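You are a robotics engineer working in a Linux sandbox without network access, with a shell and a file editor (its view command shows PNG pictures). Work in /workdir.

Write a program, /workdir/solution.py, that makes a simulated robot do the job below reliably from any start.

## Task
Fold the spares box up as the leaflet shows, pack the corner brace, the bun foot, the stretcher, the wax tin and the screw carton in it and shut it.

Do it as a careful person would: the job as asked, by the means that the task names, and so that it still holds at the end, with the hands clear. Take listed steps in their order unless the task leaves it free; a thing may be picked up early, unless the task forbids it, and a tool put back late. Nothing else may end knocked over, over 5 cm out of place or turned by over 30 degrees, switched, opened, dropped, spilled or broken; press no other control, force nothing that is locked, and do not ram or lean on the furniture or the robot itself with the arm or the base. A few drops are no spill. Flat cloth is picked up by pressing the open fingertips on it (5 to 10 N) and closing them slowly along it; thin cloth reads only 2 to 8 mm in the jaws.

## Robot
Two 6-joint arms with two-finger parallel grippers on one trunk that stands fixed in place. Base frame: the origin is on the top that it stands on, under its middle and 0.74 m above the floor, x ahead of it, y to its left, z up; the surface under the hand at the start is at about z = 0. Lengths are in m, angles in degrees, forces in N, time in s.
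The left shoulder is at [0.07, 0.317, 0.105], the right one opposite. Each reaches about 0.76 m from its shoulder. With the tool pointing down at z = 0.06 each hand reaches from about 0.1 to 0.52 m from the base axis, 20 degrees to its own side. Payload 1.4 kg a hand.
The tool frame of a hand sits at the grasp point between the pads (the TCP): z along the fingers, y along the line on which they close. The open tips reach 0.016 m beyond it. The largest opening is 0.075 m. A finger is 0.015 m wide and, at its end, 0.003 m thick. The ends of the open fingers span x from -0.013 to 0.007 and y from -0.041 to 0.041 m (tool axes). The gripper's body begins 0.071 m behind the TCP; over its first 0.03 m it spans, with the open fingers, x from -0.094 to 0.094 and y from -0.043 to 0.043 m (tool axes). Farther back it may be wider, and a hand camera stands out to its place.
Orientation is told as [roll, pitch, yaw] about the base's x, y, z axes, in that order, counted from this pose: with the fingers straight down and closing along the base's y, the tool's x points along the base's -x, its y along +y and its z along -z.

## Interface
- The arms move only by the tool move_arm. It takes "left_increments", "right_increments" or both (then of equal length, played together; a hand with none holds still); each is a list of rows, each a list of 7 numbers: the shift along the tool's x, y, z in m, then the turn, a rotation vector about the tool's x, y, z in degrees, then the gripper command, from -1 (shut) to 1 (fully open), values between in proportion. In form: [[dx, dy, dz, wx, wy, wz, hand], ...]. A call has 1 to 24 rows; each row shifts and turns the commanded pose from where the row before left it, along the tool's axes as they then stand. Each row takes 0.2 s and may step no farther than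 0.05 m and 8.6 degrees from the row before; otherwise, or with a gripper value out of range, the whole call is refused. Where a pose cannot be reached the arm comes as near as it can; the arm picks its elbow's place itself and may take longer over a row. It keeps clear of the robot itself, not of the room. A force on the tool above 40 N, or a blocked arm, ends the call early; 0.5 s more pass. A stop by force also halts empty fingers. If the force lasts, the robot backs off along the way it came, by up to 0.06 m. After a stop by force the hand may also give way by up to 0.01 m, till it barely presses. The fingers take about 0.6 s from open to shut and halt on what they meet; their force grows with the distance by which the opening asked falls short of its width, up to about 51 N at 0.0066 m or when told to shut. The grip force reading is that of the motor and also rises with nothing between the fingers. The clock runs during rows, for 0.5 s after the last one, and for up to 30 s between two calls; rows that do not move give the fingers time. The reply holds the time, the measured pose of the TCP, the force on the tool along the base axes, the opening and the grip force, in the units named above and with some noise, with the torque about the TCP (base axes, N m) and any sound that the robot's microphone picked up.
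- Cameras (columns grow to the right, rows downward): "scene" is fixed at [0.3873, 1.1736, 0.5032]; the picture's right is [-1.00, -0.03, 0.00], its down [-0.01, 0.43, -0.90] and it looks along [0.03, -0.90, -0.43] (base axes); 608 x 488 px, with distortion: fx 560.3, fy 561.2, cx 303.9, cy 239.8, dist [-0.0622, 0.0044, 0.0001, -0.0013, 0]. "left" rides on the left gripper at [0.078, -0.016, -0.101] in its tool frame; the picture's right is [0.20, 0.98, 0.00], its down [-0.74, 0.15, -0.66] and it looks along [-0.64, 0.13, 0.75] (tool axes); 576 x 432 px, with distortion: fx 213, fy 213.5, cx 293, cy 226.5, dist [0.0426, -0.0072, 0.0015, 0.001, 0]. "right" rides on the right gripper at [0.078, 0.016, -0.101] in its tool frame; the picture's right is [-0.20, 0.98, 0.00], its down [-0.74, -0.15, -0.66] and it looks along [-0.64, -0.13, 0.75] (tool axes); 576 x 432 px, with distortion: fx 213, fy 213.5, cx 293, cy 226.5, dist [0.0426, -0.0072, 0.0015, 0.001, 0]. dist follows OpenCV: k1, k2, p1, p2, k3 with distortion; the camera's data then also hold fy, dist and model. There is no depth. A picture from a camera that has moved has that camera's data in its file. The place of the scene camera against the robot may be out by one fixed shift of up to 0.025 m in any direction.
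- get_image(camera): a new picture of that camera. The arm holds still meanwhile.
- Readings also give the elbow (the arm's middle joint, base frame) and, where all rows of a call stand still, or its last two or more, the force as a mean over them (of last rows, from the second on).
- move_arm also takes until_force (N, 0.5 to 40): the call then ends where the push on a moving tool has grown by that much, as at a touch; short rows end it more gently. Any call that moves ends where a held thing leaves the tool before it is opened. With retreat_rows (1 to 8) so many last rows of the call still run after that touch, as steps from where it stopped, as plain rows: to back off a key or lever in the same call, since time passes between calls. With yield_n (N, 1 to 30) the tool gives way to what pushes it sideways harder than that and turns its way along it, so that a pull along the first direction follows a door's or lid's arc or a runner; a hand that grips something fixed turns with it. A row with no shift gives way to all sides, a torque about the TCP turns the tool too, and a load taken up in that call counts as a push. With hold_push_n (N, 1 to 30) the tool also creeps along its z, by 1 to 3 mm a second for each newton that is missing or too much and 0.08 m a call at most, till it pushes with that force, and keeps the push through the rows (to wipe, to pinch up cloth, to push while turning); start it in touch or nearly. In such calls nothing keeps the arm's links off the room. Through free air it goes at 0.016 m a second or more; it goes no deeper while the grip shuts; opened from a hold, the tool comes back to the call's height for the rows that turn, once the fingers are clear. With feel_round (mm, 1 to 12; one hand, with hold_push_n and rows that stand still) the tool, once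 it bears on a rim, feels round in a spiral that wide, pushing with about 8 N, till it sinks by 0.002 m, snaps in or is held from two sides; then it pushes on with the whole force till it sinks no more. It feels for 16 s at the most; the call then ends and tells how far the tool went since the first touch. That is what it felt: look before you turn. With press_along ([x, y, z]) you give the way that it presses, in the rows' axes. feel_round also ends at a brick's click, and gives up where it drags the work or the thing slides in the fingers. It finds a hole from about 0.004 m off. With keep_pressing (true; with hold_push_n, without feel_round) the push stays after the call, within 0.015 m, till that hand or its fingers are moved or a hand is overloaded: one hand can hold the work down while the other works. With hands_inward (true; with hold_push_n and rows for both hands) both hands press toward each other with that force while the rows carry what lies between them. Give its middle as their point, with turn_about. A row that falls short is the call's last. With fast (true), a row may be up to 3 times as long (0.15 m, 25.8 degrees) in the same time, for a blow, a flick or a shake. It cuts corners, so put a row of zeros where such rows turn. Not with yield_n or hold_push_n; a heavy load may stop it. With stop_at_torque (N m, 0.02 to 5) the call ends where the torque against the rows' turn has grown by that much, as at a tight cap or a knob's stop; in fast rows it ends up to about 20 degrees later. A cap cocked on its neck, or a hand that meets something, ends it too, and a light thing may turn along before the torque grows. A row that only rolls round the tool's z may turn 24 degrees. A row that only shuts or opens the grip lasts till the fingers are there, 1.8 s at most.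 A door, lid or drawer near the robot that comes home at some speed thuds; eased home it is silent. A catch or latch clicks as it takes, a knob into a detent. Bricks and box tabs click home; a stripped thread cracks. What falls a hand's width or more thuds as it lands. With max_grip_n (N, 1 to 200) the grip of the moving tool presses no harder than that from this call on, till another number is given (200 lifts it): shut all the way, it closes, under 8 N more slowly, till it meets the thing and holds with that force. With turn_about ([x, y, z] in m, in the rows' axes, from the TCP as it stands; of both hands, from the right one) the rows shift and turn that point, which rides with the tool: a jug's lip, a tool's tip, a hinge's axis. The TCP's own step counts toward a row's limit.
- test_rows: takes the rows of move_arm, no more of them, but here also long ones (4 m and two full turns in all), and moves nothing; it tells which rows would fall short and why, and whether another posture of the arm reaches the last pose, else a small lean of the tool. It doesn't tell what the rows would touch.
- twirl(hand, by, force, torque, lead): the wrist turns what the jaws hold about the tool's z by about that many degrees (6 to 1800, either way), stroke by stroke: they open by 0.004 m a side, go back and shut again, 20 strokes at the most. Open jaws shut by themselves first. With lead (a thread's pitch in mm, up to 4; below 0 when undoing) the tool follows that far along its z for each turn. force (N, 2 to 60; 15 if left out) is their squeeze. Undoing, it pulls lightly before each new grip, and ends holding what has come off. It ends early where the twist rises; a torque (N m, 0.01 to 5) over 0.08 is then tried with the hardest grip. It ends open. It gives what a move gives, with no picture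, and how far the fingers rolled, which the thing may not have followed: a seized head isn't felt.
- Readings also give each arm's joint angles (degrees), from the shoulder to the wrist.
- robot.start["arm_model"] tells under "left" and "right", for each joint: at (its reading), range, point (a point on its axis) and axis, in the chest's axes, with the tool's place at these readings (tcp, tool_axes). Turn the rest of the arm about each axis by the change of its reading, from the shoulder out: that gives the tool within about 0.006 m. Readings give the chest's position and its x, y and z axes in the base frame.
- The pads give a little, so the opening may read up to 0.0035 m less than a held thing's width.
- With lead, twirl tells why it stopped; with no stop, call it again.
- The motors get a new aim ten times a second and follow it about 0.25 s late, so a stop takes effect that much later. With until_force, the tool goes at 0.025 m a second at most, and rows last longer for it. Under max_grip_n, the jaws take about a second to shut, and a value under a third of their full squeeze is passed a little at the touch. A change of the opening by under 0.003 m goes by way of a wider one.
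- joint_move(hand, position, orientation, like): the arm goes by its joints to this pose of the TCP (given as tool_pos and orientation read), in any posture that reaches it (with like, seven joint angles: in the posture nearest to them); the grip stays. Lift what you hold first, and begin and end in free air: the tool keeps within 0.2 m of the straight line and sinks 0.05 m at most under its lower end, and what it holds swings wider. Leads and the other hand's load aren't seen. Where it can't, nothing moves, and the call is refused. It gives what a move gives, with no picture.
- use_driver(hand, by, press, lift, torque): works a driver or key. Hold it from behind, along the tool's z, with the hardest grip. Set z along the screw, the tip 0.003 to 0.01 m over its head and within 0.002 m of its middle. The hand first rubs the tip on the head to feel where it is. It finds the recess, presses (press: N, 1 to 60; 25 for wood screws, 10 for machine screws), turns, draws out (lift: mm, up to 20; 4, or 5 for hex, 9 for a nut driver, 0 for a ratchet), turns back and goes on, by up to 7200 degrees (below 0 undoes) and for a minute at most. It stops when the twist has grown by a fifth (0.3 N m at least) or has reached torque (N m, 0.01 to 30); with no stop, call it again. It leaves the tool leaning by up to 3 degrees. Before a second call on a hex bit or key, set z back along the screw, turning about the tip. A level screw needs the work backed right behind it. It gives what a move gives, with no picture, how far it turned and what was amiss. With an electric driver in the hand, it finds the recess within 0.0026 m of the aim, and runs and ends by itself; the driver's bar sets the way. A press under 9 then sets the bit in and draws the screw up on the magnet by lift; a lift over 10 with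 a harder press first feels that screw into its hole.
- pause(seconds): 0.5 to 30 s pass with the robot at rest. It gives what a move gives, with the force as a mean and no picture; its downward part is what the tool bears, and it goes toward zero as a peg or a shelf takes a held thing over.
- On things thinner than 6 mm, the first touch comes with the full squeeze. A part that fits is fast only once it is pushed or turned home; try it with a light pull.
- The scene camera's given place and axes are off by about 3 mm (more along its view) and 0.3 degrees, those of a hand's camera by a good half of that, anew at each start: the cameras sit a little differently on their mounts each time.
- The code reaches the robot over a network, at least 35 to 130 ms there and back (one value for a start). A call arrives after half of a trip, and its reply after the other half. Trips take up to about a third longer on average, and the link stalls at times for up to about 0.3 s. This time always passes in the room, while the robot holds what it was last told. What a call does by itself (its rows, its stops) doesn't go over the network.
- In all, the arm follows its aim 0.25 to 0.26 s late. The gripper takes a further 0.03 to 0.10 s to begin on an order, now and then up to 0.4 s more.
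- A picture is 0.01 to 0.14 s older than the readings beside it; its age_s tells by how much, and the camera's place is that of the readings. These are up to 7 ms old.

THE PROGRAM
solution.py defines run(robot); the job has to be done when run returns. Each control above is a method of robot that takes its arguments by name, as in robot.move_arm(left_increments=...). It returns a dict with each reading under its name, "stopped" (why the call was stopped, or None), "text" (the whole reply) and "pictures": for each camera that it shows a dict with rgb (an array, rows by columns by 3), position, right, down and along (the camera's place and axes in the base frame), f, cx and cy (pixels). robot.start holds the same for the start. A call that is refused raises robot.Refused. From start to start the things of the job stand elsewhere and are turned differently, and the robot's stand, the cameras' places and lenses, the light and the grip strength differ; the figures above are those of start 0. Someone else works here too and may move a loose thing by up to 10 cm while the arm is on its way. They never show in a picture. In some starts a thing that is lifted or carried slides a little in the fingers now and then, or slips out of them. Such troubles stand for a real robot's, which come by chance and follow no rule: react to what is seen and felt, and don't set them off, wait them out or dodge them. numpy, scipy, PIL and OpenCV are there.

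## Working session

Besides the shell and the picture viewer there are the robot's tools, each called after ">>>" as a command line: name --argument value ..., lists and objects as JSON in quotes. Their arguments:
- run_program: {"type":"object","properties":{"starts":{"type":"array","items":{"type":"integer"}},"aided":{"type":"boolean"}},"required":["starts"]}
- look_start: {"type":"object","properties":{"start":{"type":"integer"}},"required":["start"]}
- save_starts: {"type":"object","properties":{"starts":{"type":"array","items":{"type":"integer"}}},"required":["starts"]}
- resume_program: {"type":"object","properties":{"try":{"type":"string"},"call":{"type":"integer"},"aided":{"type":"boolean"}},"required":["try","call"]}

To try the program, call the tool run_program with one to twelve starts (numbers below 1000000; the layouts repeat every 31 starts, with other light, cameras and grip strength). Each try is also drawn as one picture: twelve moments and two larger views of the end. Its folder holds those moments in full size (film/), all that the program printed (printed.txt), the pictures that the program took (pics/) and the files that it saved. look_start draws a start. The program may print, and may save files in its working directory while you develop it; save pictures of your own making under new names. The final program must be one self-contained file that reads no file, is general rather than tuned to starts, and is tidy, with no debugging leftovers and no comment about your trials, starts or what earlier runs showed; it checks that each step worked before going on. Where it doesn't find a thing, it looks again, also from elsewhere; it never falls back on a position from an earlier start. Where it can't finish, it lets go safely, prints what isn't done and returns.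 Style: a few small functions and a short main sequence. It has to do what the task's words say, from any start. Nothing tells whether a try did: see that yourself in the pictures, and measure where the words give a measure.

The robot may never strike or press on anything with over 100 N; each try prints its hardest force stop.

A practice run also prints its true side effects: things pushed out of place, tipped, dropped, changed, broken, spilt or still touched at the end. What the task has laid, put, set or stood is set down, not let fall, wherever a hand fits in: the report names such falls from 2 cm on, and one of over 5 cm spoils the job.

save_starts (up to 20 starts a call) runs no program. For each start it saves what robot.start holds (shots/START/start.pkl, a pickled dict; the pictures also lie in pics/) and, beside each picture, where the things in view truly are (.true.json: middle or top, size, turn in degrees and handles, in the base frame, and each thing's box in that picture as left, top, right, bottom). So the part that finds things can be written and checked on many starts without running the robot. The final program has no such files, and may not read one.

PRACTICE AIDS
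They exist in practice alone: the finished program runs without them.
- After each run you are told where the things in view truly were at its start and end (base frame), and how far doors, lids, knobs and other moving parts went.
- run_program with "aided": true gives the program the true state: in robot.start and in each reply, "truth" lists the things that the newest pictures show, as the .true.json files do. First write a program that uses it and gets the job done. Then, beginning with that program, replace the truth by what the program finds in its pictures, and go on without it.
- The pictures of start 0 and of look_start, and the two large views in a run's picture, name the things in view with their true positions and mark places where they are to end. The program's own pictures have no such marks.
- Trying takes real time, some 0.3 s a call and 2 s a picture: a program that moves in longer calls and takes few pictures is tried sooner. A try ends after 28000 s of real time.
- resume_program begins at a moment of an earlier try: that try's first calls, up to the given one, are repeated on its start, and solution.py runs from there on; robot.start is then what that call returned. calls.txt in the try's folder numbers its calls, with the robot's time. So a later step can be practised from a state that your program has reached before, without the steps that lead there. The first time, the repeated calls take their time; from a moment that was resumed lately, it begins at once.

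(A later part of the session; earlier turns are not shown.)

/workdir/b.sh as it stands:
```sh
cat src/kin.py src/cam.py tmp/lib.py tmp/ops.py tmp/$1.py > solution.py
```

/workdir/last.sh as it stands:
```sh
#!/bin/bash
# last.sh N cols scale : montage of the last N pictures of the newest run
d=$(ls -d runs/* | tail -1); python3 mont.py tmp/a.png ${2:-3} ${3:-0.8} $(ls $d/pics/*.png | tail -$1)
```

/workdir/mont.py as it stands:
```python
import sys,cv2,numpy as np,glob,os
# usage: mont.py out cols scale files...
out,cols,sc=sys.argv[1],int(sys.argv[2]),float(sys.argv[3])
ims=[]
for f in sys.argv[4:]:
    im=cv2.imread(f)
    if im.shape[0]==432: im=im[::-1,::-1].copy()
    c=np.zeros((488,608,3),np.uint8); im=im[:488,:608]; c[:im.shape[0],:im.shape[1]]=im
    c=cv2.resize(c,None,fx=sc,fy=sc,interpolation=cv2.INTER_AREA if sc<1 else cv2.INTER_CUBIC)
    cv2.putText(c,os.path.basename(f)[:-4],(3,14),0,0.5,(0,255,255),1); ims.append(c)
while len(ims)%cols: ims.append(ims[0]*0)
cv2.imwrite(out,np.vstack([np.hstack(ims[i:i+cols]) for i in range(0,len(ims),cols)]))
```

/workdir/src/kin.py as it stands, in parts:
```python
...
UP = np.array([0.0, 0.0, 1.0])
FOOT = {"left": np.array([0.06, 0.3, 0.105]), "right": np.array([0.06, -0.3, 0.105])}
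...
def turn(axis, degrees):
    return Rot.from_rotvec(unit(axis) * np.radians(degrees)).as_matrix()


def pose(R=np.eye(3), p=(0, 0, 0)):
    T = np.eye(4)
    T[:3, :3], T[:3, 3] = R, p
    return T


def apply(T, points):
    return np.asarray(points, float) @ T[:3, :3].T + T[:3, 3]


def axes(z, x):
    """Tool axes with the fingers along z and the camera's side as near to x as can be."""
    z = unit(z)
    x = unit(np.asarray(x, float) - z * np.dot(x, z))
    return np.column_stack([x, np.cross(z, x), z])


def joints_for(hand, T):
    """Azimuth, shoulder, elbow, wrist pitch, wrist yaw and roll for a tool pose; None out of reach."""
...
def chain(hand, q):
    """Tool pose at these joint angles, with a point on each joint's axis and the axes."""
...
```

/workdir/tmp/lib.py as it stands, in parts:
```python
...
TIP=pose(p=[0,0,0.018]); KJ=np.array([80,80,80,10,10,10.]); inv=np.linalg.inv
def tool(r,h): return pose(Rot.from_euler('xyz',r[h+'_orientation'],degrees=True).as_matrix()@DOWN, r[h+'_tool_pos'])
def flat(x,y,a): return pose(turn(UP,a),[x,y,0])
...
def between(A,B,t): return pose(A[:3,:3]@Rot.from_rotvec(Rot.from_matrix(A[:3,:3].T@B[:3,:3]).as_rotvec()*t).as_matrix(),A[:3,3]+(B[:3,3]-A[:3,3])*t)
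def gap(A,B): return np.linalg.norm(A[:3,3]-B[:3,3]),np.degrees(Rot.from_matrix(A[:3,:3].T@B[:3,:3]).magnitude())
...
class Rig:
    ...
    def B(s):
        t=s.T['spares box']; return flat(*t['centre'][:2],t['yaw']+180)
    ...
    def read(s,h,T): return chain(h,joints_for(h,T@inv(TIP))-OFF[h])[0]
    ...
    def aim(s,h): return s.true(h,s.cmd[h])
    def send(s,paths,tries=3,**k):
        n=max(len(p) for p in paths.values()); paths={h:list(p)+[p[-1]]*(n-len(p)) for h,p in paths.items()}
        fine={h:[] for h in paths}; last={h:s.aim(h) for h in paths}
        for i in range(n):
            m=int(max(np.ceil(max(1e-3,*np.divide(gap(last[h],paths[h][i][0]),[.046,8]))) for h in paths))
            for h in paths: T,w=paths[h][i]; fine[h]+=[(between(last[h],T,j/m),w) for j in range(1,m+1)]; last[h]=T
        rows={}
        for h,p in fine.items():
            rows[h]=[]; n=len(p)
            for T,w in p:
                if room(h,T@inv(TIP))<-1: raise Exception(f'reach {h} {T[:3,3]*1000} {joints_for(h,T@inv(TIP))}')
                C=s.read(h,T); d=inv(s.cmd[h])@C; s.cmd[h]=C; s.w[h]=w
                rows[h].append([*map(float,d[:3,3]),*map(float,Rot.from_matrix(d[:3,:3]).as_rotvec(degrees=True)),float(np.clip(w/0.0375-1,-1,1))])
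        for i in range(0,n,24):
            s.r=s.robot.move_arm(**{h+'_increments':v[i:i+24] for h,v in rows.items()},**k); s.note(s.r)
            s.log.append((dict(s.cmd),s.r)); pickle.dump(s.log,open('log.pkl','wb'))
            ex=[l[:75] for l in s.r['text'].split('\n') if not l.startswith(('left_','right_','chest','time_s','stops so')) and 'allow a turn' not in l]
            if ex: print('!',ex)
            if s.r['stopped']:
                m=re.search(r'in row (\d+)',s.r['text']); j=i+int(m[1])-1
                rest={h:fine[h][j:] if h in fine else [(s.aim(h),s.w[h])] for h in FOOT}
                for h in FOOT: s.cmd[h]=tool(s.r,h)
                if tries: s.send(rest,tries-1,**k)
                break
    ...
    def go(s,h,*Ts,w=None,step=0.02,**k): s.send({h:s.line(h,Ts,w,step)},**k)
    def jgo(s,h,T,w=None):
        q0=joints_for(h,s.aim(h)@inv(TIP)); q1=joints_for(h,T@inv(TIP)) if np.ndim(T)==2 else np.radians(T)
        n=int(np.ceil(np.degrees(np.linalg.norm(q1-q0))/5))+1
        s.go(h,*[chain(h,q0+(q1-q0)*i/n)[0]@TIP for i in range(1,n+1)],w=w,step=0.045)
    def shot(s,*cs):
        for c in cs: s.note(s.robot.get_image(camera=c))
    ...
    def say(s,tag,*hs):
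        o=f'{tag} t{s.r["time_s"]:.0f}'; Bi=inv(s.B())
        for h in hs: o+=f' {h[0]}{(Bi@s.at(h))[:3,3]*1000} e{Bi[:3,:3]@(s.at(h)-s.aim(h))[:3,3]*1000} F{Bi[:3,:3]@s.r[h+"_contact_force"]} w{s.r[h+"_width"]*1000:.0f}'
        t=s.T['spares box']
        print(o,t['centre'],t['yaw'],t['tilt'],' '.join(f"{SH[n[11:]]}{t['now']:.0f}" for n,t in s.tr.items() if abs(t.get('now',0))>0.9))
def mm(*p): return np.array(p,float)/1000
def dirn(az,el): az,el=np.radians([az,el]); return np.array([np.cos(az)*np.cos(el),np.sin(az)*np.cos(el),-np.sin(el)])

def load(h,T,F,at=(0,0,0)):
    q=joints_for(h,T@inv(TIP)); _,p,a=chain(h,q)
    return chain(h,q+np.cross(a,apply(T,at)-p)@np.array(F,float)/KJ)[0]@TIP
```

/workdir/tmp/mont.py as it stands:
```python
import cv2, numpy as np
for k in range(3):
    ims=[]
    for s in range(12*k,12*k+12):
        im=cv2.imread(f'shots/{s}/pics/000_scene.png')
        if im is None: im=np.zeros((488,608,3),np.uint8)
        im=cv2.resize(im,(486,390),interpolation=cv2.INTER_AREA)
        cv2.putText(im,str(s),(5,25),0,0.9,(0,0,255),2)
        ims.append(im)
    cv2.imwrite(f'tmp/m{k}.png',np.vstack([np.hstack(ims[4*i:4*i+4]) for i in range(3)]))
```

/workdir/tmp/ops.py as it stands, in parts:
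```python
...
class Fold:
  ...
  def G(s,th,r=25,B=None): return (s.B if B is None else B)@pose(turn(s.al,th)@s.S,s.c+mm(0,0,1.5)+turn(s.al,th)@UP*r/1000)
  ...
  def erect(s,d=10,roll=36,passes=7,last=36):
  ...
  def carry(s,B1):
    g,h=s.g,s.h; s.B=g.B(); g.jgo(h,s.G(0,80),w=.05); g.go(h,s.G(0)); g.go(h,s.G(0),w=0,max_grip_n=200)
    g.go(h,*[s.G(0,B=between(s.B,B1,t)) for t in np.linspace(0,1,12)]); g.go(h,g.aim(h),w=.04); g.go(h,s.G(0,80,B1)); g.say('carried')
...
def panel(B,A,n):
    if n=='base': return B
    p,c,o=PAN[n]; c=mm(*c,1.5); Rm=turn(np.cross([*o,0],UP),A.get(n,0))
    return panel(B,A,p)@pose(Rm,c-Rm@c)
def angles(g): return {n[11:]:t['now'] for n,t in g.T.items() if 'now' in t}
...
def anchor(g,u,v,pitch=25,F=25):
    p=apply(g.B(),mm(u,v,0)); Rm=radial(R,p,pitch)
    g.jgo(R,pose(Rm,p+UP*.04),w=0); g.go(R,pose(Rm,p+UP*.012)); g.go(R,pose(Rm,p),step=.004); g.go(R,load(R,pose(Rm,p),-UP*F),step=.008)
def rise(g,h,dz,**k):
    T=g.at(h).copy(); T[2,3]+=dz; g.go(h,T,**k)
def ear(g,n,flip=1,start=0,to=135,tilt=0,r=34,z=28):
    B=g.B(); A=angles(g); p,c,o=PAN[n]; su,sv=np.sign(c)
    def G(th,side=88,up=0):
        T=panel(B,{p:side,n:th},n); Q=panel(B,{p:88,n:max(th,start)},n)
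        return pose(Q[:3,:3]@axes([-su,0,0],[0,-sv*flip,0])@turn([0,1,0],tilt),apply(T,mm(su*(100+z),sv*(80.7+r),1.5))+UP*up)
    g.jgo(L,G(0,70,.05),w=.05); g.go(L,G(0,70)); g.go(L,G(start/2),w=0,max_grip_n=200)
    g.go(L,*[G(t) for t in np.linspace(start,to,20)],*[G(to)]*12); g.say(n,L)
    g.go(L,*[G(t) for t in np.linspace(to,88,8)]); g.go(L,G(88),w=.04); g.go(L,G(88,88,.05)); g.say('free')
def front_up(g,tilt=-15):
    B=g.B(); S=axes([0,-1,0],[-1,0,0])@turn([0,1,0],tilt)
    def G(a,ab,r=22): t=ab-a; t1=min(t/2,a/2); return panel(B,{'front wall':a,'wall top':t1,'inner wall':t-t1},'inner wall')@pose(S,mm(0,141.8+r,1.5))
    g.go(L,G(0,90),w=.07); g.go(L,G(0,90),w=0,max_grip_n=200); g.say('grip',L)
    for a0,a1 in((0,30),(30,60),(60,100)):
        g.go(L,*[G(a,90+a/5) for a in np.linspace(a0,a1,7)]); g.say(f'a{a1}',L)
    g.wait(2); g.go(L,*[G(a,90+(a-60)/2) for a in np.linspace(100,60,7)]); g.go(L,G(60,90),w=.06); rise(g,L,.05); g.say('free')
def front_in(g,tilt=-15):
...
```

```bash
cd /workdir && cat > tmp/selfc.py <<'E'
exec(open('src/kin.py').read()+open('src/cam.py').read()+open('tmp/lib.py').read())
O=pickle.load(open('runs/023_start0/out.pkl','rb'))
for c,r in pickle.load(open('runs/023_start0/log.pkl','rb'))[:2]:
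    q=joints_for('right',tool(r,'right')); print(r['text'][:0],np.degrees(q),(chain('right',q)[1]-FOOT['left'])@dirn(-49,0)*1000)
def seg(P,a,b): t=np.clip((P-a)@(b-a)/((b-a)@(b-a)),0,1); return np.linalg.norm(P-a-t[:,None]*(b-a),axis=1)
parts={'cam':[(78,-16,-101)],'tips':[(0,y,16) for y in(-40,40)],'rail':[(x,y,z) for x in(6,-44,-94) for y in(-50,0,50) for z in (-60,-90)],'motor':[(-44,0,-130),(-44,0,-166)]}
def feat(T):
    q=joints_for('left',T); _,p,a=chain('left',q); F=FOOT['left']
    body={'col':(F*[1,1,0],F-[0,0,.04]),'sh':(p[1]-a[1]*.02,p[1]+a[1]*.02),'up':(p[1],p[2]),'pole':(np.zeros(3),UP*.08)}
    return {k+'-'+b:seg(apply(T,np.array(v)/1000),*s).min()*1000 for k,v in parts.items() for b,s in body.items()}
ok=[feat(T) for A,T,t in O if 'fall short' not in t or 'no row' in t]; print(len(ok),{t[:50] for A,T,t in O})
mn={k:round(min(f[k] for f in ok)) for k in ok[0]}; print(mn)
n=0
for i,(A,T,t) in enumerate(O):
    m=re.search(r"body; short by ([\d.]+)",t)
    if m:
        d=float(m[1]); S=between(A,T,1-d/gap(A,T)[0]); ok.append(feat(S))
mn={k:round(min(f[k] for f in ok)) for k in ok[0]}; print(mn)
for i,(A,T,t) in enumerate(O):
    if 'body' in t:
        f=feat(T); k=min(f,key=lambda k:f[k]-mn[k]); n+=1
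        if f[k]-mn[k]>12 or i>=220: print(i,k,round(f[k]),end='; ')
print(n)
E
python3 tmp/selfc.py; python3 mont.py tmp/a.png 3 1 shots/{3,7,13}/pics/*scene.png
```

```text
 [ -8.3 -16.9  92.8  86.2  14.9  -1. ] [452.8 468.  409.8 578.8 596.1 596.1]
 [-12.5 -17.1  88.6  89.9  13.6  -1.7] [452.8 468.9 406.4 577.8 596.8 596.8]
201 {'left hand would fall short: row 1 (row 1: the arm ', 'every row is in reach'}
{'cam-col': 85, 'cam-sh': 50, 'cam-up': 54, 'cam-pole': 59, 'tips-col': 65, 'tips-sh': 48, 'tips-up': 61, 'tips-pole': 40, 'rail-col': 65, 'rail-sh': 44, 'rail-up': 45, 'rail-pole': 36, 'motor-col': 138, 'motor-sh': 99, 'motor-up': 100, 'motor-pole': 109}
{'cam-col': 85, 'cam-sh': 46, 'cam-up': 50, 'cam-pole': 59, 'tips-col': 62, 'tips-sh': 48, 'tips-up': 56, 'tips-pole': 37, 'rail-col': 63, 'rail-sh': 30, 'rail-up': 39, 'rail-pole': 31, 'motor-col': 138, 'motor-sh': 95, 'motor-up': 97, 'motor-pole': 109}
15 cam-up 72; 18 rail-up 57; 79 rail-up 52; 98 tips-up 69; 177 cam-sh 67; 220 tips-pole 59; 221 cam-pole 61; 222 rail-pole 43; 224 motor-pole 110; 226 motor-pole 89; 227 motor-pole 87; 229 tips-pole 36; 232 rail-pole 18; 233 rail-pole 20; 234 rail-pole 24; 237 rail-pole 66; 239 tips-pole 29; 242 tips-pole 37; 243 motor-pole 106; 245 tips-pole 80; 246 tips-pole 27; 250 tips-pole 24; 251 rail-pole 32; 253 motor-pole 87; 254 tips-pole 68; 255 tips-pole 45; 261 tips-pole 71; 265 motor-pole 143; 268 tips-pole 10; 274 tips-pole 34; 276 rail-pole 39; 277 motor-pole 100; 280 rail-pole 72; 281 rail-pole 93; 286 tips-pole 46; 287 tips-pole 59; 288 tips-pole 30; 290 tips-pole 30; 293 tips-pole 13; 294 motor-pole 98; 298 tips-pole 86; 299 tips-pole 42; 301 tips-pole 12; 305 tips-pole 47; 307 tips-pole 40; 309 tips-pole 64; 312 tips-pole 57; 316 cam-pole 54; 317 tips-pole 41; 318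 tips-pole 25; 320 tips-pole 39; 323 tips-pole 65; 324 cam-col 105; 325 tips-pole 71; 327 tips-pole 33; 328 rail-pole 32; 333 motor-pole 88; 335 motor-pole 136; 340 tips-pole 25; 341 tips-pole 87; 344 cam-col 86; 349 tips-pole 67; 350 tips-pole 49; 351 rail-pole 12; 352 tips-pole 45; 353 tips-pole 42; 356 tips-pole 44; 357 tips-pole 36; 359 tips-pole 52; 360 rail-pole 39; 361 tips-pole 13; 365 tips-pole 69; 366 rail-pole 59; 368 rail-pole 36; 369 motor-pole 121; 371 tips-pole 50; 372 tips-pole 38; 373 tips-pole 47; 374 tips-pole 54; 375 motor-pole 87; 378 cam-pole 52; 379 tips-pole 22; 179
```

View /workdir/tmp/a.png

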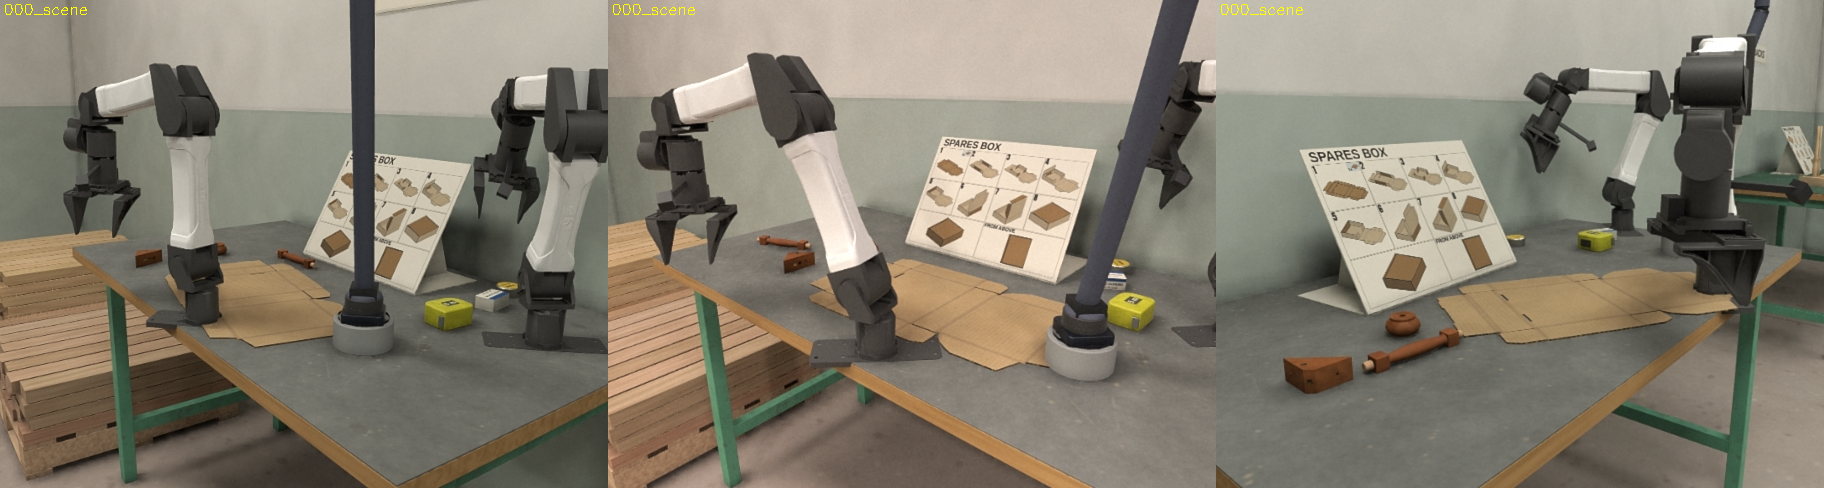

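```bash
cd /workdir && python3 - <<'E'
s=open('tmp/lib.py').read()
s=s.replace("if ex: print('!',ex)","if ex: print('!',ex)\n            if 'out of reach' in s.r['text']: raise Exception(s.r['text'][:200])")
open('tmp/lib.py','w').write(s)
s=open('tmp/ops.py').read()
s=s.replace("g.jgo(L,G(0,70,.05),w=.05)","g.jgo(L,G(0,70,.035)@pose(turn([0,1,0],pre)),w=.05)").replace("r=34,z=28)","r=34,z=28,pre=0)")
open('tmp/ops.py','w').write(s)
E
cat > tmp/exp5.py <<'E'
def run(robot):
    g=Rig(robot); g.shot('left','scene'); g.cmd[R]=pickle.load(open('/workdir/runs/021_start0/log.pkl','rb'))[-1][0][R]
    ear(g,'left front ear',-1,22,r=42,pre=15); g.shot('right'); rise(g,R,.04)
    Fold(g,L,'right side',-1).carry(g.B()@flat(-.01,.06,0)); anchor(g,0,-265,30)
    ear(g,'right back ear',1,25); g.shot('scene'); rise(g,R,.04)
    Fold(g,L,'right side',-1).carry(g.B()@flat(0,-.05,0))
    f=Fold(g,L,'inner wall',-1); g.jgo(L,f.G(0,70)); g.shot('left'); f.erect(roll=32,last=5); g.shot('scene','left','right')
    anchor(g,0,-200,30); front_up(g); g.shot('scene','left'); front_in(g); g.shot('scene','left')
E
sh b.sh exp5
```

```text
(no output)
```

>>> resume_program --try "021_start0" --call 115 --aided true

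```text
start 0: the program ran to its end; ended at 427 s after 104 calls; force stops 0; side effects: spares lid is still touched; picture: runs/024_start0/film.png
truly, at the start (base frame, m): spares box middle [0.322, 0.347, 0.002], turned 147.0 degrees; corner brace middle [0.435, 0.632, 0.016], turned -178.0 degrees; spares box inside top [0.321, 0.346, 0.003], turned 147.0 degrees; bun foot middle [0.523, 0.565, 0.014], turned -6.0 degrees; stretcher middle [0.657, 0.497, 0.011], turned -155.0 degrees; wax tin middle [0.284, -0.018, 0.011], turned -149.0 degrees; screw carton middle [0.14, -0.204, 0.013], turned -78.0 degrees; spares box right front ear middle [0.275, 0.509, 0.002], turned to -0.0 degrees (shut 90.0, open 0.0); spares box right side middle [0.215, 0.417, 0.002], turned to 0.0 degrees (shut 90.0, open 0.0); spares box right back ear middle [0.156, 0.325, 0.002], turned to 0.0 degrees (shut 90.0, open 0.0); tape measure middle [0.198, -0.071, 0.019], turned -49.0 degrees; spares box front wall middle [0.382, 0.439, 0.002], turned to -0.0 degrees (shut 90.0, open 0.0); spares box wall top middle [0.397, 0.463, 0.002], turned to -0.0 degrees (shut 90.0, open 0.0); spares box inner wall middle [0.413, 0.487, 0.002], turned to -0.0 degrees (shut 90.0, open 0.0); spares box back wall middle [0.262, 0.255, 0.002], turned to -0.0 degrees (shut 90.0, open 0.0); spares box right lid wing middle [0.105, 0.229, 0.002], turned to 0.0 degrees (shut 90.0, open 0.0)
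truly, at the end (base frame, m): spares box middle [0.312, 0.28, 0.002], turned 140.0 degrees; corner brace middle [0.435, 0.632, 0.016], turned -178.0 degrees; spares box inside top [0.311, 0.279, 0.003], turned 140.0 degrees; bun foot middle [0.523, 0.565, 0.014], turned -6.0 degrees; stretcher middle [0.657, 0.497, 0.011], turned -155.0 degrees; wax tin middle [0.288, -0.029, 0.011], turned -141.0 degrees; screw carton middle [0.14, -0.204, 0.013], turned -78.0 degrees; spares box lid middle [0.174, 0.117, 0.001], turned to 0.1 degrees (shut 90.0, open 0.0); spares box inner wall middle [0.404, 0.388, 0.051], turned to 47.8 degrees (shut 90.0, open 0.0); spares box front wall middle [0.382, 0.362, 0.013], turned to 26.2 degrees (shut 90.0, open 0.0); spares box right front ear middle [0.307, 0.4, 0.034], turned to 75.9 degrees (shut 90.0, open 0.0); spares box wall top middle [0.398, 0.381, 0.026], turned to 1.2 degrees (shut 90.0, open 0.0); spares box back wall middle [0.241, 0.196, 0.002], turned to -0.1 degrees (shut 90.0, open 0.0); spares box lid flap middle [0.109, 0.04, 0.002], turned to 0.2 degrees (shut 90.0, open 0.0); spares box left lid wing middle [0.26, 0.039, 0.002], turned to 0.3 degrees (shut 90.0, open 0.0); spares box left front ear middle [0.432, 0.294, 0.035], turned to 75.7 degrees (shut 90.0, open 0.0)
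truly, parts that move: spares box right front ear turns from 90 (shut) to 0 (open) degrees: -0 at the start, -0 to 80.4 on the way, 75.9 at the end; spares box right side turns from 90 (shut) to 0 (open) degrees: 0 at the start, 0 to 89.1 on the way, 73.9 at the end; spares box right back ear turns from 90 (shut) to 0 (open) degrees: 0 at the start, -0.9 to 133.3 on the way, 74.8 at the end; spares box front wall turns from 90 (shut) to 0 (open) degrees: -0 at the start, -0.3 to 63.1 on the way, 26.2 at the end; spares box wall top turns from 90 (shut) to 0 (open) degrees: -0 at the start, -1.7 to 8.4 on the way, 1.2 at the end; spares box inner wall turns from 90 (shut) to 0 (open) degrees: -0 at the start, -0 to 88 on the way, 47.8 at the end; spares box back wall turns from 90 (shut) to 0 (open) degrees: -0 at the start, -2.8 to 7.4 on the way, -0.1 at the end; spares box right lid wing turns from 90 (shut) to 0 (open) degrees: 0 at the start, 0 to 0.3 on the way, 0.3 at the end
.362, 0.336, 0.004] 139.0 2 RBE133 RS86 BW2 RFE76 LBE75
free t302 [0.362, 0.336, 0.002] 139.0 0 RBE75 RS78 LBE75 RFE76
carried t316 [0.324, 0.29, 0.002] 140.0 0 RS78 RFE76 RBE75 LBE75
inner wall
|touch4 d10 z3 p-6 w60 g0 F3  |down24 d7 z-3 p-3 w60 g0 F24  |sq d7 z-3 p-2 w56 g18 F22 WT2 |roll d-3 z-1 p32 w45 g10 F15 IW27 WT8 |back d-5 z-3 p-2 w51 g0 F20 IW9 WT-1 
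|sq d-4 z-3 p-3 w46 g20 F22 IW9 WT-2 |roll d-2 z-2 p31 w45 g18 F19 IW36 WT6 |back d-5 z-3 p-2 w51 g0 F19 IW14 WT-2 
|sq d-4 z-3 p-3 w46 g20 F21 IW13 WT-2 |roll d-1 z-2 p31 w44 g19 F19 IW42 WT4 |back d-4 z-3 p-2 w51 g0 F21 IW17 WT-2 
|sq d-4 z-3 p-2 w45 g17 F20 IW16 WT-2 |roll d-1 z-3 p31 w44 g16 F18 IW46 WT3 |back d-4 z-3 p-2 w51 g0 F22 IW22 
|sq d-3 z-3 p-3 w44 g17 F21 IW23 |roll d-2 z-0 p31 w40 g18 F18 IW56 WT3 |back d-2 z-3 p-2 w51 g0 F22 IW27 
! ['stopped in row 4 (left hand): the held thing left the tool; the commanded p']
|sq d-2 z-3 p-4 w36 g3 F23 IW38 WT1 ! ['stopped in row 24 (left hand): the held thing left the tool; the commanded ']
|shut d-1 z-2 p4 w3 g6 F15 IW88 WT5 |open d-3 z-2 p-1 w75 g1 F12 IW48 
grip t395 l[  3.4 144.5  28.2] e[3.4 2.7 4.7] F[-0.5 -0.2  3.1] w2 [0.312, 0.28, 0.002] 140.0 0 IW84 WT6 RFE75 LFE68
a30 t397 l[  3.9 139.6  51.5] e[ 3.9  8.9 -2.1] F[ 1.4  3.9 -0.3] w2 [0.312, 0.28, 0.009] 140.0 4 LID1 IW80 WT7 FW6 RFE75 LFE68 BW3
a60 t399 l[  4.7 130.4  80.5] e[ 4.6 22.9  6.8] F[-1.3  5.   1. ] w2 [0.311, 0.279, 0.021] 140.0 11 LID4 IW80 WT7 FW9 RFE75 LFE68 BW7 LBE75
a100 t401 l[  3.8 102.3  97.7] e[ 4.5 35.5 18.9] F[-0.7  4.6  0.9] w2 [0.312, 0.279, 0.015] 140.0 9 LID1 IW58 WT5 FW48 RFE76 BW7 LFE72
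free t408 [0.312, 0.28, 0.002] 140.0 0 IW46 WT1 FW32 RFE76 LFE76
up t414 l[  0.3 121.1  81.7] e[ 0.3  1.9 -4.1] F[ 0.1  0.3 -0.9] w69 [0.312, 0.28, 0.002] 140.0 0 IW48 WT1 FW26 RFE76 LFE76
t50.0 t416 l[-14.3  48.2  69.2] e[-0.2  1.5 -2.8] F[ 0.1  0.8 -0.2] w73 [0.312, 0.28, 0.002] 140.0 0 RFE76 FW26 IW48 WT1 RS74
t95.0 t418 l[-13.6  46.2  38.2] e[ 1.   0.5 -0.4] F[-0.7  0.3 -0.8] w73 [0.312, 0.28, 0.002] 140.0 0 RFE76 FW26 WT1 IW48 RS74
t130.0 t420 l[-12.7  51.1  11.1] e[ 0.4 -1.5 -2.8] F[-0.7 -0.2 -0.2] w37 [0.312, 0.28, 0.002] 140.0 0 FW26 RFE76 WT1 IW48 RS74 LFE76
t180.0 t423 l[-4.8 73.2  6.7] e[ 0.4 -1.4 -2.4] F[-0.5  0.3  0.1] w7 [0.312, 0.28, 0.002] 140.0 0 FW26 WT1 RFE76 IW48 LFE76
squeeze t424 l[-4.9 73.6  6.7] e[ 0.3 -1.  -2.4] F[-0.1 -0.8 -0.3] w0 [0.312, 0.28, 0.002] 140.0 0 FW26 WT1 RFE76 IW48 LFE76
free t427 [0.312, 0.28, 0.002] 140.0 0 IW48 FW26 RFE76 WT1 LFE76
```

```bash
cd /workdir && ./last.sh 12 4 0.7; tail -4 $(ls -d runs/* | tail -1)/calls.txt
```

```text
216 425.3 s move_arm
217 426.6 s move_arm
218 426.6 s get_image
219 426.7 s get_image
```

```bash
cd /workdir && grep get_image runs/024_start0/calls.txt | awk '{printf "%s@%s ",$1,$2}'; python3 - <<'E'
s=open('tmp/ops.py').read()
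s=s[:s.index('def front_up(')]+'''def wrench(h,T,F,M=(0,0,0),at=(0,0,0)):
    q=joints_for(h,T@inv(TIP)); _,p,a=chain(h,q)
    return chain(h,q+(np.cross(a,apply(T,at)-p)@np.array(F,float)+a@np.array(M,float))/KJ)[0]@TIP
def front(g,tilt=-15):
    B=g.B(); Q=B[:3,:3]; S=axes([0,0,-1],[-1,0,0])@turn([0,1,0],tilt); I=np.interp
    def H(a,t,roll,w,Fv,Fz,M=0,r=26):
        p=apply(panel(B,{'front wall':a,'wall top':t*a/200,'inner wall':t-t*a/200},'inner wall'),mm(0,141.8+r,0)); Rm=Q@turn([1,0,0],roll)@S
        return wrench(L,pose(Rm,p-Rm[:,1]*max(w,3)/2000),Q@[0,Fv,Fz],Q@[M,0,0],mm(0,w/2,0)),w/1000
    def seq(*K,n=7):
        g.send({L:[H(*x) for a,b in zip(K,K[1:]) for x in np.linspace(a,b,n+1)[1:]]},max_grip_n=200); g.say(str(K[-1][:2]),L)
    g.go(L,H(0,90,0,3,0,0)[0],w=.07)
    K=[(0,90,0,0,-3,0,.1),(0,90,0,0,-3,0,.2),(25,80,15,0,-7,-4,.3),(60,50,20,0,-7,-4,.1),(90,20,20,0,-8,-3,0),(90,20,20,0,-8,-3,0),(90,30,15,45,-6,-3,0),(90,60,10,45,-6,-6,0),(90,90,5,45,-3,-10,0),(90,120,5,45,1,-13,0),(90,140,15,0,5,-12,0),(90,165,25,0,11,-8,0),(90,182,28,0,16,-6,0)]
    for a,b in zip(K,K[1:]):
        seq(a,b)
        if b[1] in(60,120,182): g.shot('left','scene')
    seq(K[-1],(90,170,28,0,0,0,0)); rise(g,L,.07); g.say('free')
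'''
open('tmp/ops.py','w').write(s)
E
cat > tmp/exp5.py <<'E'
def run(robot):
    g=Rig(robot); g.shot('left')
    anchor(g,0,-200,30); front(g); g.shot('scene','left')
E
sh b.sh exp5
```

```text
3@5.4 32@64.5 33@64.5 41@76.5 66@133.2 76@151.4 77@151.4 82@160.9 93@185.5 104@210.1 116@237.5 117@237.6 126@257.8 147@302.4 156@321.0 182@385.6 183@385.6 184@385.6 198@407.9 199@408.0 204@415.6 205@415.7 207@417.7 208@417.8 210@420.3 211@420.4 213@423.3 214@423.3 218@426.6 219@426.7 
```

>>> resume_program --try "024_start0" --call 181 --aided true

```text
start 0: the program ran to its end; ended at 421 s after 28 calls; force stops 0; side effects: spares lid is still touched; picture: runs/025_start0/film.png
truly, at the start (base frame, m): spares box middle [0.322, 0.347, 0.002], turned 147.0 degrees; corner brace middle [0.435, 0.632, 0.016], turned -178.0 degrees; spares box inside top [0.321, 0.346, 0.003], turned 147.0 degrees; bun foot middle [0.523, 0.565, 0.014], turned -6.0 degrees; stretcher middle [0.657, 0.497, 0.011], turned -155.0 degrees; wax tin middle [0.284, -0.018, 0.011], turned -149.0 degrees; screw carton middle [0.14, -0.204, 0.013], turned -78.0 degrees; spares box right front ear middle [0.275, 0.509, 0.002], turned to -0.0 degrees (shut 90.0, open 0.0); spares box right side middle [0.215, 0.417, 0.002], turned to 0.0 degrees (shut 90.0, open 0.0); spares box right back ear middle [0.156, 0.325, 0.002], turned to 0.0 degrees (shut 90.0, open 0.0); tape measure middle [0.198, -0.071, 0.019], turned -49.0 degrees; spares box front wall middle [0.382, 0.439, 0.002], turned to -0.0 degrees (shut 90.0, open 0.0); spares box wall top middle [0.397, 0.463, 0.002], turned to -0.0 degrees (shut 90.0, open 0.0); spares box inner wall middle [0.413, 0.487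, 0.002], turned to -0.0 degrees (shut 90.0, open 0.0); spares box back wall middle [0.262, 0.255, 0.002], turned to -0.0 degrees (shut 90.0, open 0.0); spares box right lid wing middle [0.105, 0.229, 0.002], turned to 0.0 degrees (shut 90.0, open 0.0)
truly, at the end (base frame, m): spares box middle [0.321, 0.287, 0.002], turned 139.0 degrees; corner brace middle [0.435, 0.632, 0.016], turned -178.0 degrees; spares box inside top [0.32, 0.285, 0.003], turned 139.0 degrees; bun foot middle [0.523, 0.565, 0.014], turned -6.0 degrees; stretcher middle [0.657, 0.497, 0.011], turned -155.0 degrees; screw carton middle [0.14, -0.204, 0.013], turned -78.0 degrees; spares box lid middle [0.18, 0.125, 0.001], turned to 0.6 degrees (shut 90.0, open 0.0); spares box inner wall middle [0.387, 0.362, 0.065], turned to 73.4 degrees (shut 90.0, open 0.0); spares box wall top middle [0.398, 0.375, 0.045], turned to 11.0 degrees (shut 90.0, open 0.0); spares box lid flap middle [0.114, 0.05, 0.002], turned to 0.6 degrees (shut 90.0, open 0.0); spares box front wall middle [0.386, 0.362, 0.022], turned to 52.3 degrees (shut 90.0, open 0.0); spares box back wall middle [0.249, 0.204, 0.002], turned to -0.8 degrees (shut 90.0, open 0.0); spares box right front ear middle [0.318, 0.404, 0.033], turned to 78.2 degrees (shut 90.0, open 0.0); spares box left lid wing middle [0.266, 0.046, 0.002], turned to 0.5 degrees (shut 90.0, open 0.0); spares box right lid wing middle [0.09, 0.199, 0.002], turned to 0.5 degrees (shut 90.0, open 0.0); spares box left front ear middle [0.437, 0.3, 0.033], turned to 78.0 degrees (shut 90.0, open 0.0)
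truly, parts that move: spares box right front ear turns from 90 (shut) to 0 (open) degrees: -0 at the start, -0 to 99 on the way, 78.2 at the end; spares box right side turns from 90 (shut) to 0 (open) degrees: 0 at the start, 0 to 89.1 on the way, 87.8 at the end; spares box right back ear turns from 90 (shut) to 0 (open) degrees: 0 at the start, -0.9 to 133.3 on the way, 74.8 at the end; spares box front wall turns from 90 (shut) to 0 (open) degrees: -0 at the start, -0.3 to 92.3 on the way, 52.3 at the end; spares box wall top turns from 90 (shut) to 0 (open) degrees: -0 at the start, -1.8 to 27.6 on the way, 11 at the end; spares box inner wall turns from 90 (shut) to 0 (open) degrees: -0 at the start, -0 to 132.3 on the way, 73.4 at the end; spares box back wall turns from 90 (shut) to 0 (open) degrees: -0 at the start, -2.8 to 1.6 on the way, -0.8 at the end; spares box right lid wing turns from 90 (shut) to 0 (open) degrees: 0 at the start, 0 to 0.5 on the way, 0.5 at the end
(0, 90) t396 l[  1.8 142.6  31. ] e[ 5.2 17.6  5.8] F[1.7 3.3 2.8] w2 [0.312, 0.28, 0.002] 140.0 0 IW83 WT8 RFE75 LFE68
(25, 80) t398 l[  0.7 131.9  47. ] e[18.1 50.6 17.1] F[-0.1  6.6  0.2] w2 [0.312, 0.279, 0.004] 140.0 2 IW84 WT9 FW12 RFE75 LFE68 BW2
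(60, 50) t400 l[  1.3 107.6  75.1] e[19.2 53.1 24. ] F[2.2 6.1 1.5] w2 [0.312, 0.28, 0.003] 140.0 1 IW56 WT4 FW51 RFE77 LFE74
(90, 20) t402 l[ 0.8 71.3 84.2] e[18.6 46.4 24.4] F[1.  4.7 4.8] w2 [0.312, 0.28, 0.002] 140.0 0 IW21 WT-2 FW92 RFE94 LFE94
(90, 20) t404 l[ 0.8 71.3 84.1] e[18.6 46.4 24.3] F[1.2 4.4 5.8] w2 [0.312, 0.28, 0.002] 140.0 0 IW21 WT-2 FW92 RFE94 LFE94
(90, 30) t406 l[-7.7 28.2 66.2] e[ 7.6 18.2  6.9] F[0.5 2.2 1.5] w45 [0.312, 0.28, 0.002] 140.0 0 IW66 WT5 FW90 RFE94 RS75
(90, 60) t408 l[-8.8 22.3 63.1] e[13.  32.5 13.5] F[0.4 1.8 5.1] w45 [0.312, 0.28, 0.002] 140.0 0 IW68 WT6 FW92 RFE98 RS76
(90, 90) t410 l[-9.  24.  59.4] e[14.7 30.1 22.7] F[-0.2 -0.8 14. ] w45 [0.312, 0.279, 0.002] 140.0 0 IW75 WT6 FW92 RFE99 RS76
(90, 120) t412 l[-8.7 24.2 51.9] e[12.7 12.9 31.8] F[-1.2 -6.1 20.7] w45 [0.312, 0.28, 0.002] 140.0 0 IW82 WT6 FW92 RFE99 RS78
(90, 140) t414 l[-8.3 41.8 49.5] e[  7.9 -15.9  31.3] F[ -1.2 -12.5  25.8] w0 [0.312, 0.28, 0.002] 140.0 0 IW91 WT6 FW89 RFE95 RS79 LFE97
(90, 165) t416 l[-8.5 63.  25.1] e[  1.3 -26.8  -9.9] F[ 0.7 -9.5  2.3] w0 [0.317, 0.283, 0.002] 139.0 0 IW132 WT13 FW90 RFE90 LFE90 RS87
(90, 182) t418 l[-8.1 70.5 23.8] e[ -2.2 -42.9 -32.4] F[  1.3 -10.7  -0.1] w0 [0.321, 0.287, 0.002] 139.0 0 LID1 IW130 FW90 WT28 RFE90 LFE90 RS88 BW-2
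(90, 170) t420 l[-6.5 60.4 28.9] e[-3.   1.2  1. ] F[-0.8 -0.3  2.1] w0 [0.321, 0.287, 0.002] 139.0 0 IW123 WT20 FW88 RFE90 RS88 BW-1
free t421 [0.321, 0.287, 0.002] 139.0 0 IW73 WT11 FW52 RFE78
```

```bash
cd /workdir && ./last.sh 8 4 0.7; tail -4 $(ls -d runs/* | tail -1)/calls.txt
```

```text
206 419.8 s move_arm
207 421.1 s move_arm
208 421.1 s get_image
209 421.2 s get_image
```

View /workdir/tmp/a.png

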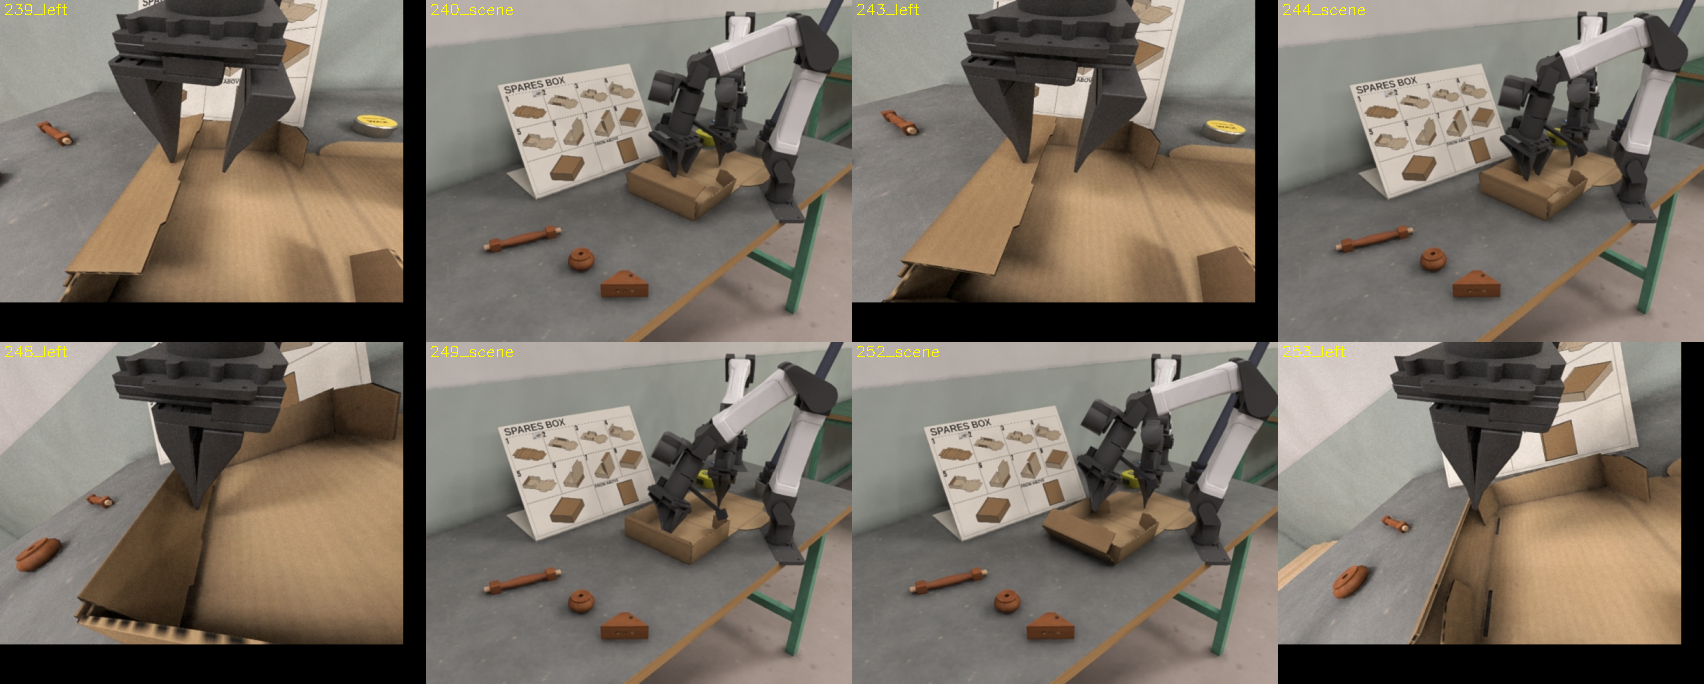

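```bash
cd /workdir && cat >> tmp/ops.py <<'E'
def lock(g,tilt=-15):
    B=g.B(); Q=B[:3,:3]; S=axes([0,0,-1],[-1,0,0])@turn([0,1,0],tilt); A=angles(g); a0=A['front wall']; t0=A['wall top']+A['inner wall']
    def H(a,t,w,Fv,Fz,r,off=0):
        t1=np.interp(t,[0,135,180],[0,12,70])
        p=apply(panel(B,{'front wall':a,'wall top':t1,'inner wall':t-t1},'inner wall'),mm(0,141.8+r,-off)); Rm=Q@S
        return wrench(L,pose(Rm,p+Rm[:,1]*max(w,9)/2000),Q@[0,Fv,Fz],at=mm(0,-w/2,0)),w/1000
    def seq(*K,n=7):
        g.send({L:[H(*x) for a,b in zip(K,K[1:]) for x in np.linspace(a,b,n+1)[1:]]},max_grip_n=200); g.say(str(K[-1][:2]),L)
    g.go(L,H(a0,t0,70,0,0,70,20)[0],w=.07)
    K=[(a0,t0,70,0,0,70,20),(a0,t0,70,0,0,38,20),(a0,t0,70,-2,-2,38,0),(90,70,70,-5,-4,38,0),(90,95,62,-3,-12,38,0),(90,125,41,0,-14,38,0),(90,155,22,0,-6,38,0),(90,180,0,0,-3,36,0),(90,180,0,0,-15,38,0)]
    for a,b in zip(K,K[1:]):
        seq(a,b)
        if b[1] in(125,180): g.shot('left','scene')
    seq(K[-1],(90,180,0,0,0,36,0)); g.go(L,g.aim(L),w=.04); rise(g,L,.07); g.say('free')
E
cat > tmp/exp5.py <<'E'
def run(robot):
    g=Rig(robot); g.shot('scene','left'); g.cmd[R]=pickle.load(open('/workdir/runs/025_start0/log.pkl','rb'))[-1][0][R]
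    lock(g); g.shot('scene','left')
E
sh b.sh exp5
```

```text
(no output)
```

>>> resume_program --try "025_start0" --call 207 --aided true

```text
start 0: the program ran to its end; ended at 444 s after 22 calls; force stops 0; side effects: spares lid is still touched; picture: runs/026_start0/film.png
truly, at the start (base frame, m): spares box middle [0.322, 0.347, 0.002], turned 147.0 degrees; corner brace middle [0.435, 0.632, 0.016], turned -178.0 degrees; spares box inside top [0.321, 0.346, 0.003], turned 147.0 degrees; bun foot middle [0.523, 0.565, 0.014], turned -6.0 degrees; stretcher middle [0.657, 0.497, 0.011], turned -155.0 degrees; wax tin middle [0.284, -0.018, 0.011], turned -149.0 degrees; screw carton middle [0.14, -0.204, 0.013], turned -78.0 degrees; spares box right front ear middle [0.275, 0.509, 0.002], turned to -0.0 degrees (shut 90.0, open 0.0); spares box right side middle [0.215, 0.417, 0.002], turned to 0.0 degrees (shut 90.0, open 0.0); spares box right back ear middle [0.156, 0.325, 0.002], turned to 0.0 degrees (shut 90.0, open 0.0); tape measure middle [0.198, -0.071, 0.019], turned -49.0 degrees; spares box front wall middle [0.382, 0.439, 0.002], turned to -0.0 degrees (shut 90.0, open 0.0); spares box wall top middle [0.397, 0.463, 0.002], turned to -0.0 degrees (shut 90.0, open 0.0); spares box inner wall middle [0.413, 0.487, 0.002], turned to -0.0 degrees (shut 90.0, open 0.0); spares box back wall middle [0.262, 0.255, 0.002], turned to -0.0 degrees (shut 90.0, open 0.0); spares box right lid wing middle [0.105, 0.229, 0.002], turned to 0.0 degrees (shut 90.0, open 0.0)
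truly, at the end (base frame, m): spares box middle [0.321, 0.287, 0.002], turned 139.0 degrees; corner brace middle [0.435, 0.632, 0.016], turned -178.0 degrees; spares box inside top [0.32, 0.285, 0.003], turned 139.0 degrees; bun foot middle [0.523, 0.565, 0.014], turned -6.0 degrees; stretcher middle [0.657, 0.497, 0.011], turned -155.0 degrees; wax tin middle [0.288, -0.029, 0.011], turned -141.0 degrees; screw carton middle [0.14, -0.204, 0.013], turned -78.0 degrees; spares box lid middle [0.18, 0.125, 0.001], turned to 0.3 degrees (shut 90.0, open 0.0); spares box inner wall middle [0.398, 0.376, 0.059], turned to 71.4 degrees (shut 90.0, open 0.0); spares box wall top middle [0.404, 0.383, 0.035], turned to 8.4 degrees (shut 90.0, open 0.0); spares box front wall middle [0.389, 0.366, 0.017], turned to 37.0 degrees (shut 90.0, open 0.0); spares box lid flap middle [0.114, 0.05, 0.002], turned to 0.6 degrees (shut 90.0, open 0.0); spares box right front ear middle [0.318, 0.405, 0.033], turned to 76.0 degrees (shut 90.0, open 0.0); spares box back wall middle [0.249, 0.204, 0.002], turned to -0.4 degrees (shut 90.0, open 0.0); spares box left lid wing middle [0.266, 0.046, 0.002], turned to 0.5 degrees (shut 90.0, open 0.0); spares box left front ear middle [0.439, 0.3, 0.033], turned to 75.8 degrees (shut 90.0, open 0.0)
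truly, parts that move: spares box right front ear turns from 90 (shut) to 0 (open) degrees: -0 at the start, -0 to 99 on the way, 76 at the end; spares box right side turns from 90 (shut) to 0 (open) degrees: 0 at the start, 0 to 87.9 on the way, 76.1 at the end; spares box right back ear turns from 90 (shut) to 0 (open) degrees: 0 at the start, 0 to 0 on the way, 0 at the end; spares box front wall turns from 90 (shut) to 0 (open) degrees: -0 at the start, -0.2 to 92.3 on the way, 37 at the end; spares box wall top turns from 90 (shut) to 0 (open) degrees: -0 at the start, -1.8 to 27.6 on the way, 8.4 at the end; spares box inner wall turns from 90 (shut) to 0 (open) degrees: -0 at the start, -0 to 142 on the way, 71.4 at the end; spares box back wall turns from 90 (shut) to 0 (open) degrees: -0 at the start, -1.6 to 1.6 on the way, -0.4 at the end; spares box right lid wing turns from 90 (shut) to 0 (open) degrees: 0 at the start, 0 to 0.5 on the way, 0.5 at the end
(52.3, 84.4) t425 l[ -0.4 140.2  92.1] e[-0.4 -0.5  2.8] F[-0.5 -0.  -0.8] w70 [0.321, 0.287, 0.002] 139.0 0 IW73 WT11 FW52 RFE78 LFE78
(52.3, 84.4) t427 l[ -4.1 117.1  71.1] e[-0.   4.8  2.2] F[1.2 1.8 1.4] w70 [0.321, 0.287, 0.002] 139.0 0 IW83 WT12 FW55 RFE79 LFE79
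(90, 70) t429 l[-10.4  56.9  67. ] e[1.2 8.9 3.5] F[1.4 1.2 0.6] w70 [0.321, 0.287, 0.002] 139.0 0 IW81 WT11 FW59 RFE79 LFE79 RS75
(90, 95) t431 l[-10.5  73.1  51.6] e[ 6.2 22.6 16.8] F[-0.6  2.2  7.1] w63 [0.321, 0.287, 0.002] 139.0 0 IW95 FW42 WT14 RFE75 LFE73 RS76
(90, 125) t433 l[-9.9 98.3 33.6] e[ 5.6 37.6 19.3] F[-0.9  2.7  5.5] w41 [0.321, 0.287, 0.002] 139.0 0 IW104 FW20 WT16 RFE68 LFE73
(90, 155) t435 l[-4.1 83.6 22.6] e[ 3.  16.2  9.5] F[0.2 1.  2. ] w22 [0.321, 0.287, 0.002] 139.0 0 IW142 FW28 WT19 RFE90 LFE90
(90, 180) t437 l[-4.6 78.6 16.3] e[-0.9  1.8  3.3] F[-0.5  0.2  0.4] w0 [0.321, 0.287, 0.002] 139.0 0 FW37 IW81 WT11 RFE76 LFE76
(90, 180) t439 l[-14.   67.5   0.1] e[ 5.3  8.3 10.2] F[1.5 0.7 5.5] w0 [0.321, 0.287, 0.002] 139.0 0 FW37 IW81 RFE76 WT11 LFE76
(90, 180) t441 l[-1.2 80.7 18.2] e[-1.2 -0.2 -0.5] F[-0.3 -0.7 -1.3] w0 [0.321, 0.287, 0.002] 139.0 0 FW37 IW81 WT11 RFE76 LFE76
free t444 [0.321, 0.287, 0.002] 139.0 0 IW71 WT8 FW37 RFE76 LFE76
```

```bash
cd /workdir && ./last.sh 4 4 0.7; tail -4 $(ls -d runs/* | tail -1)/calls.txt
```

```text
226 442.4 s move_arm
227 443.7 s move_arm
228 443.7 s get_image
229 443.8 s get_image
```

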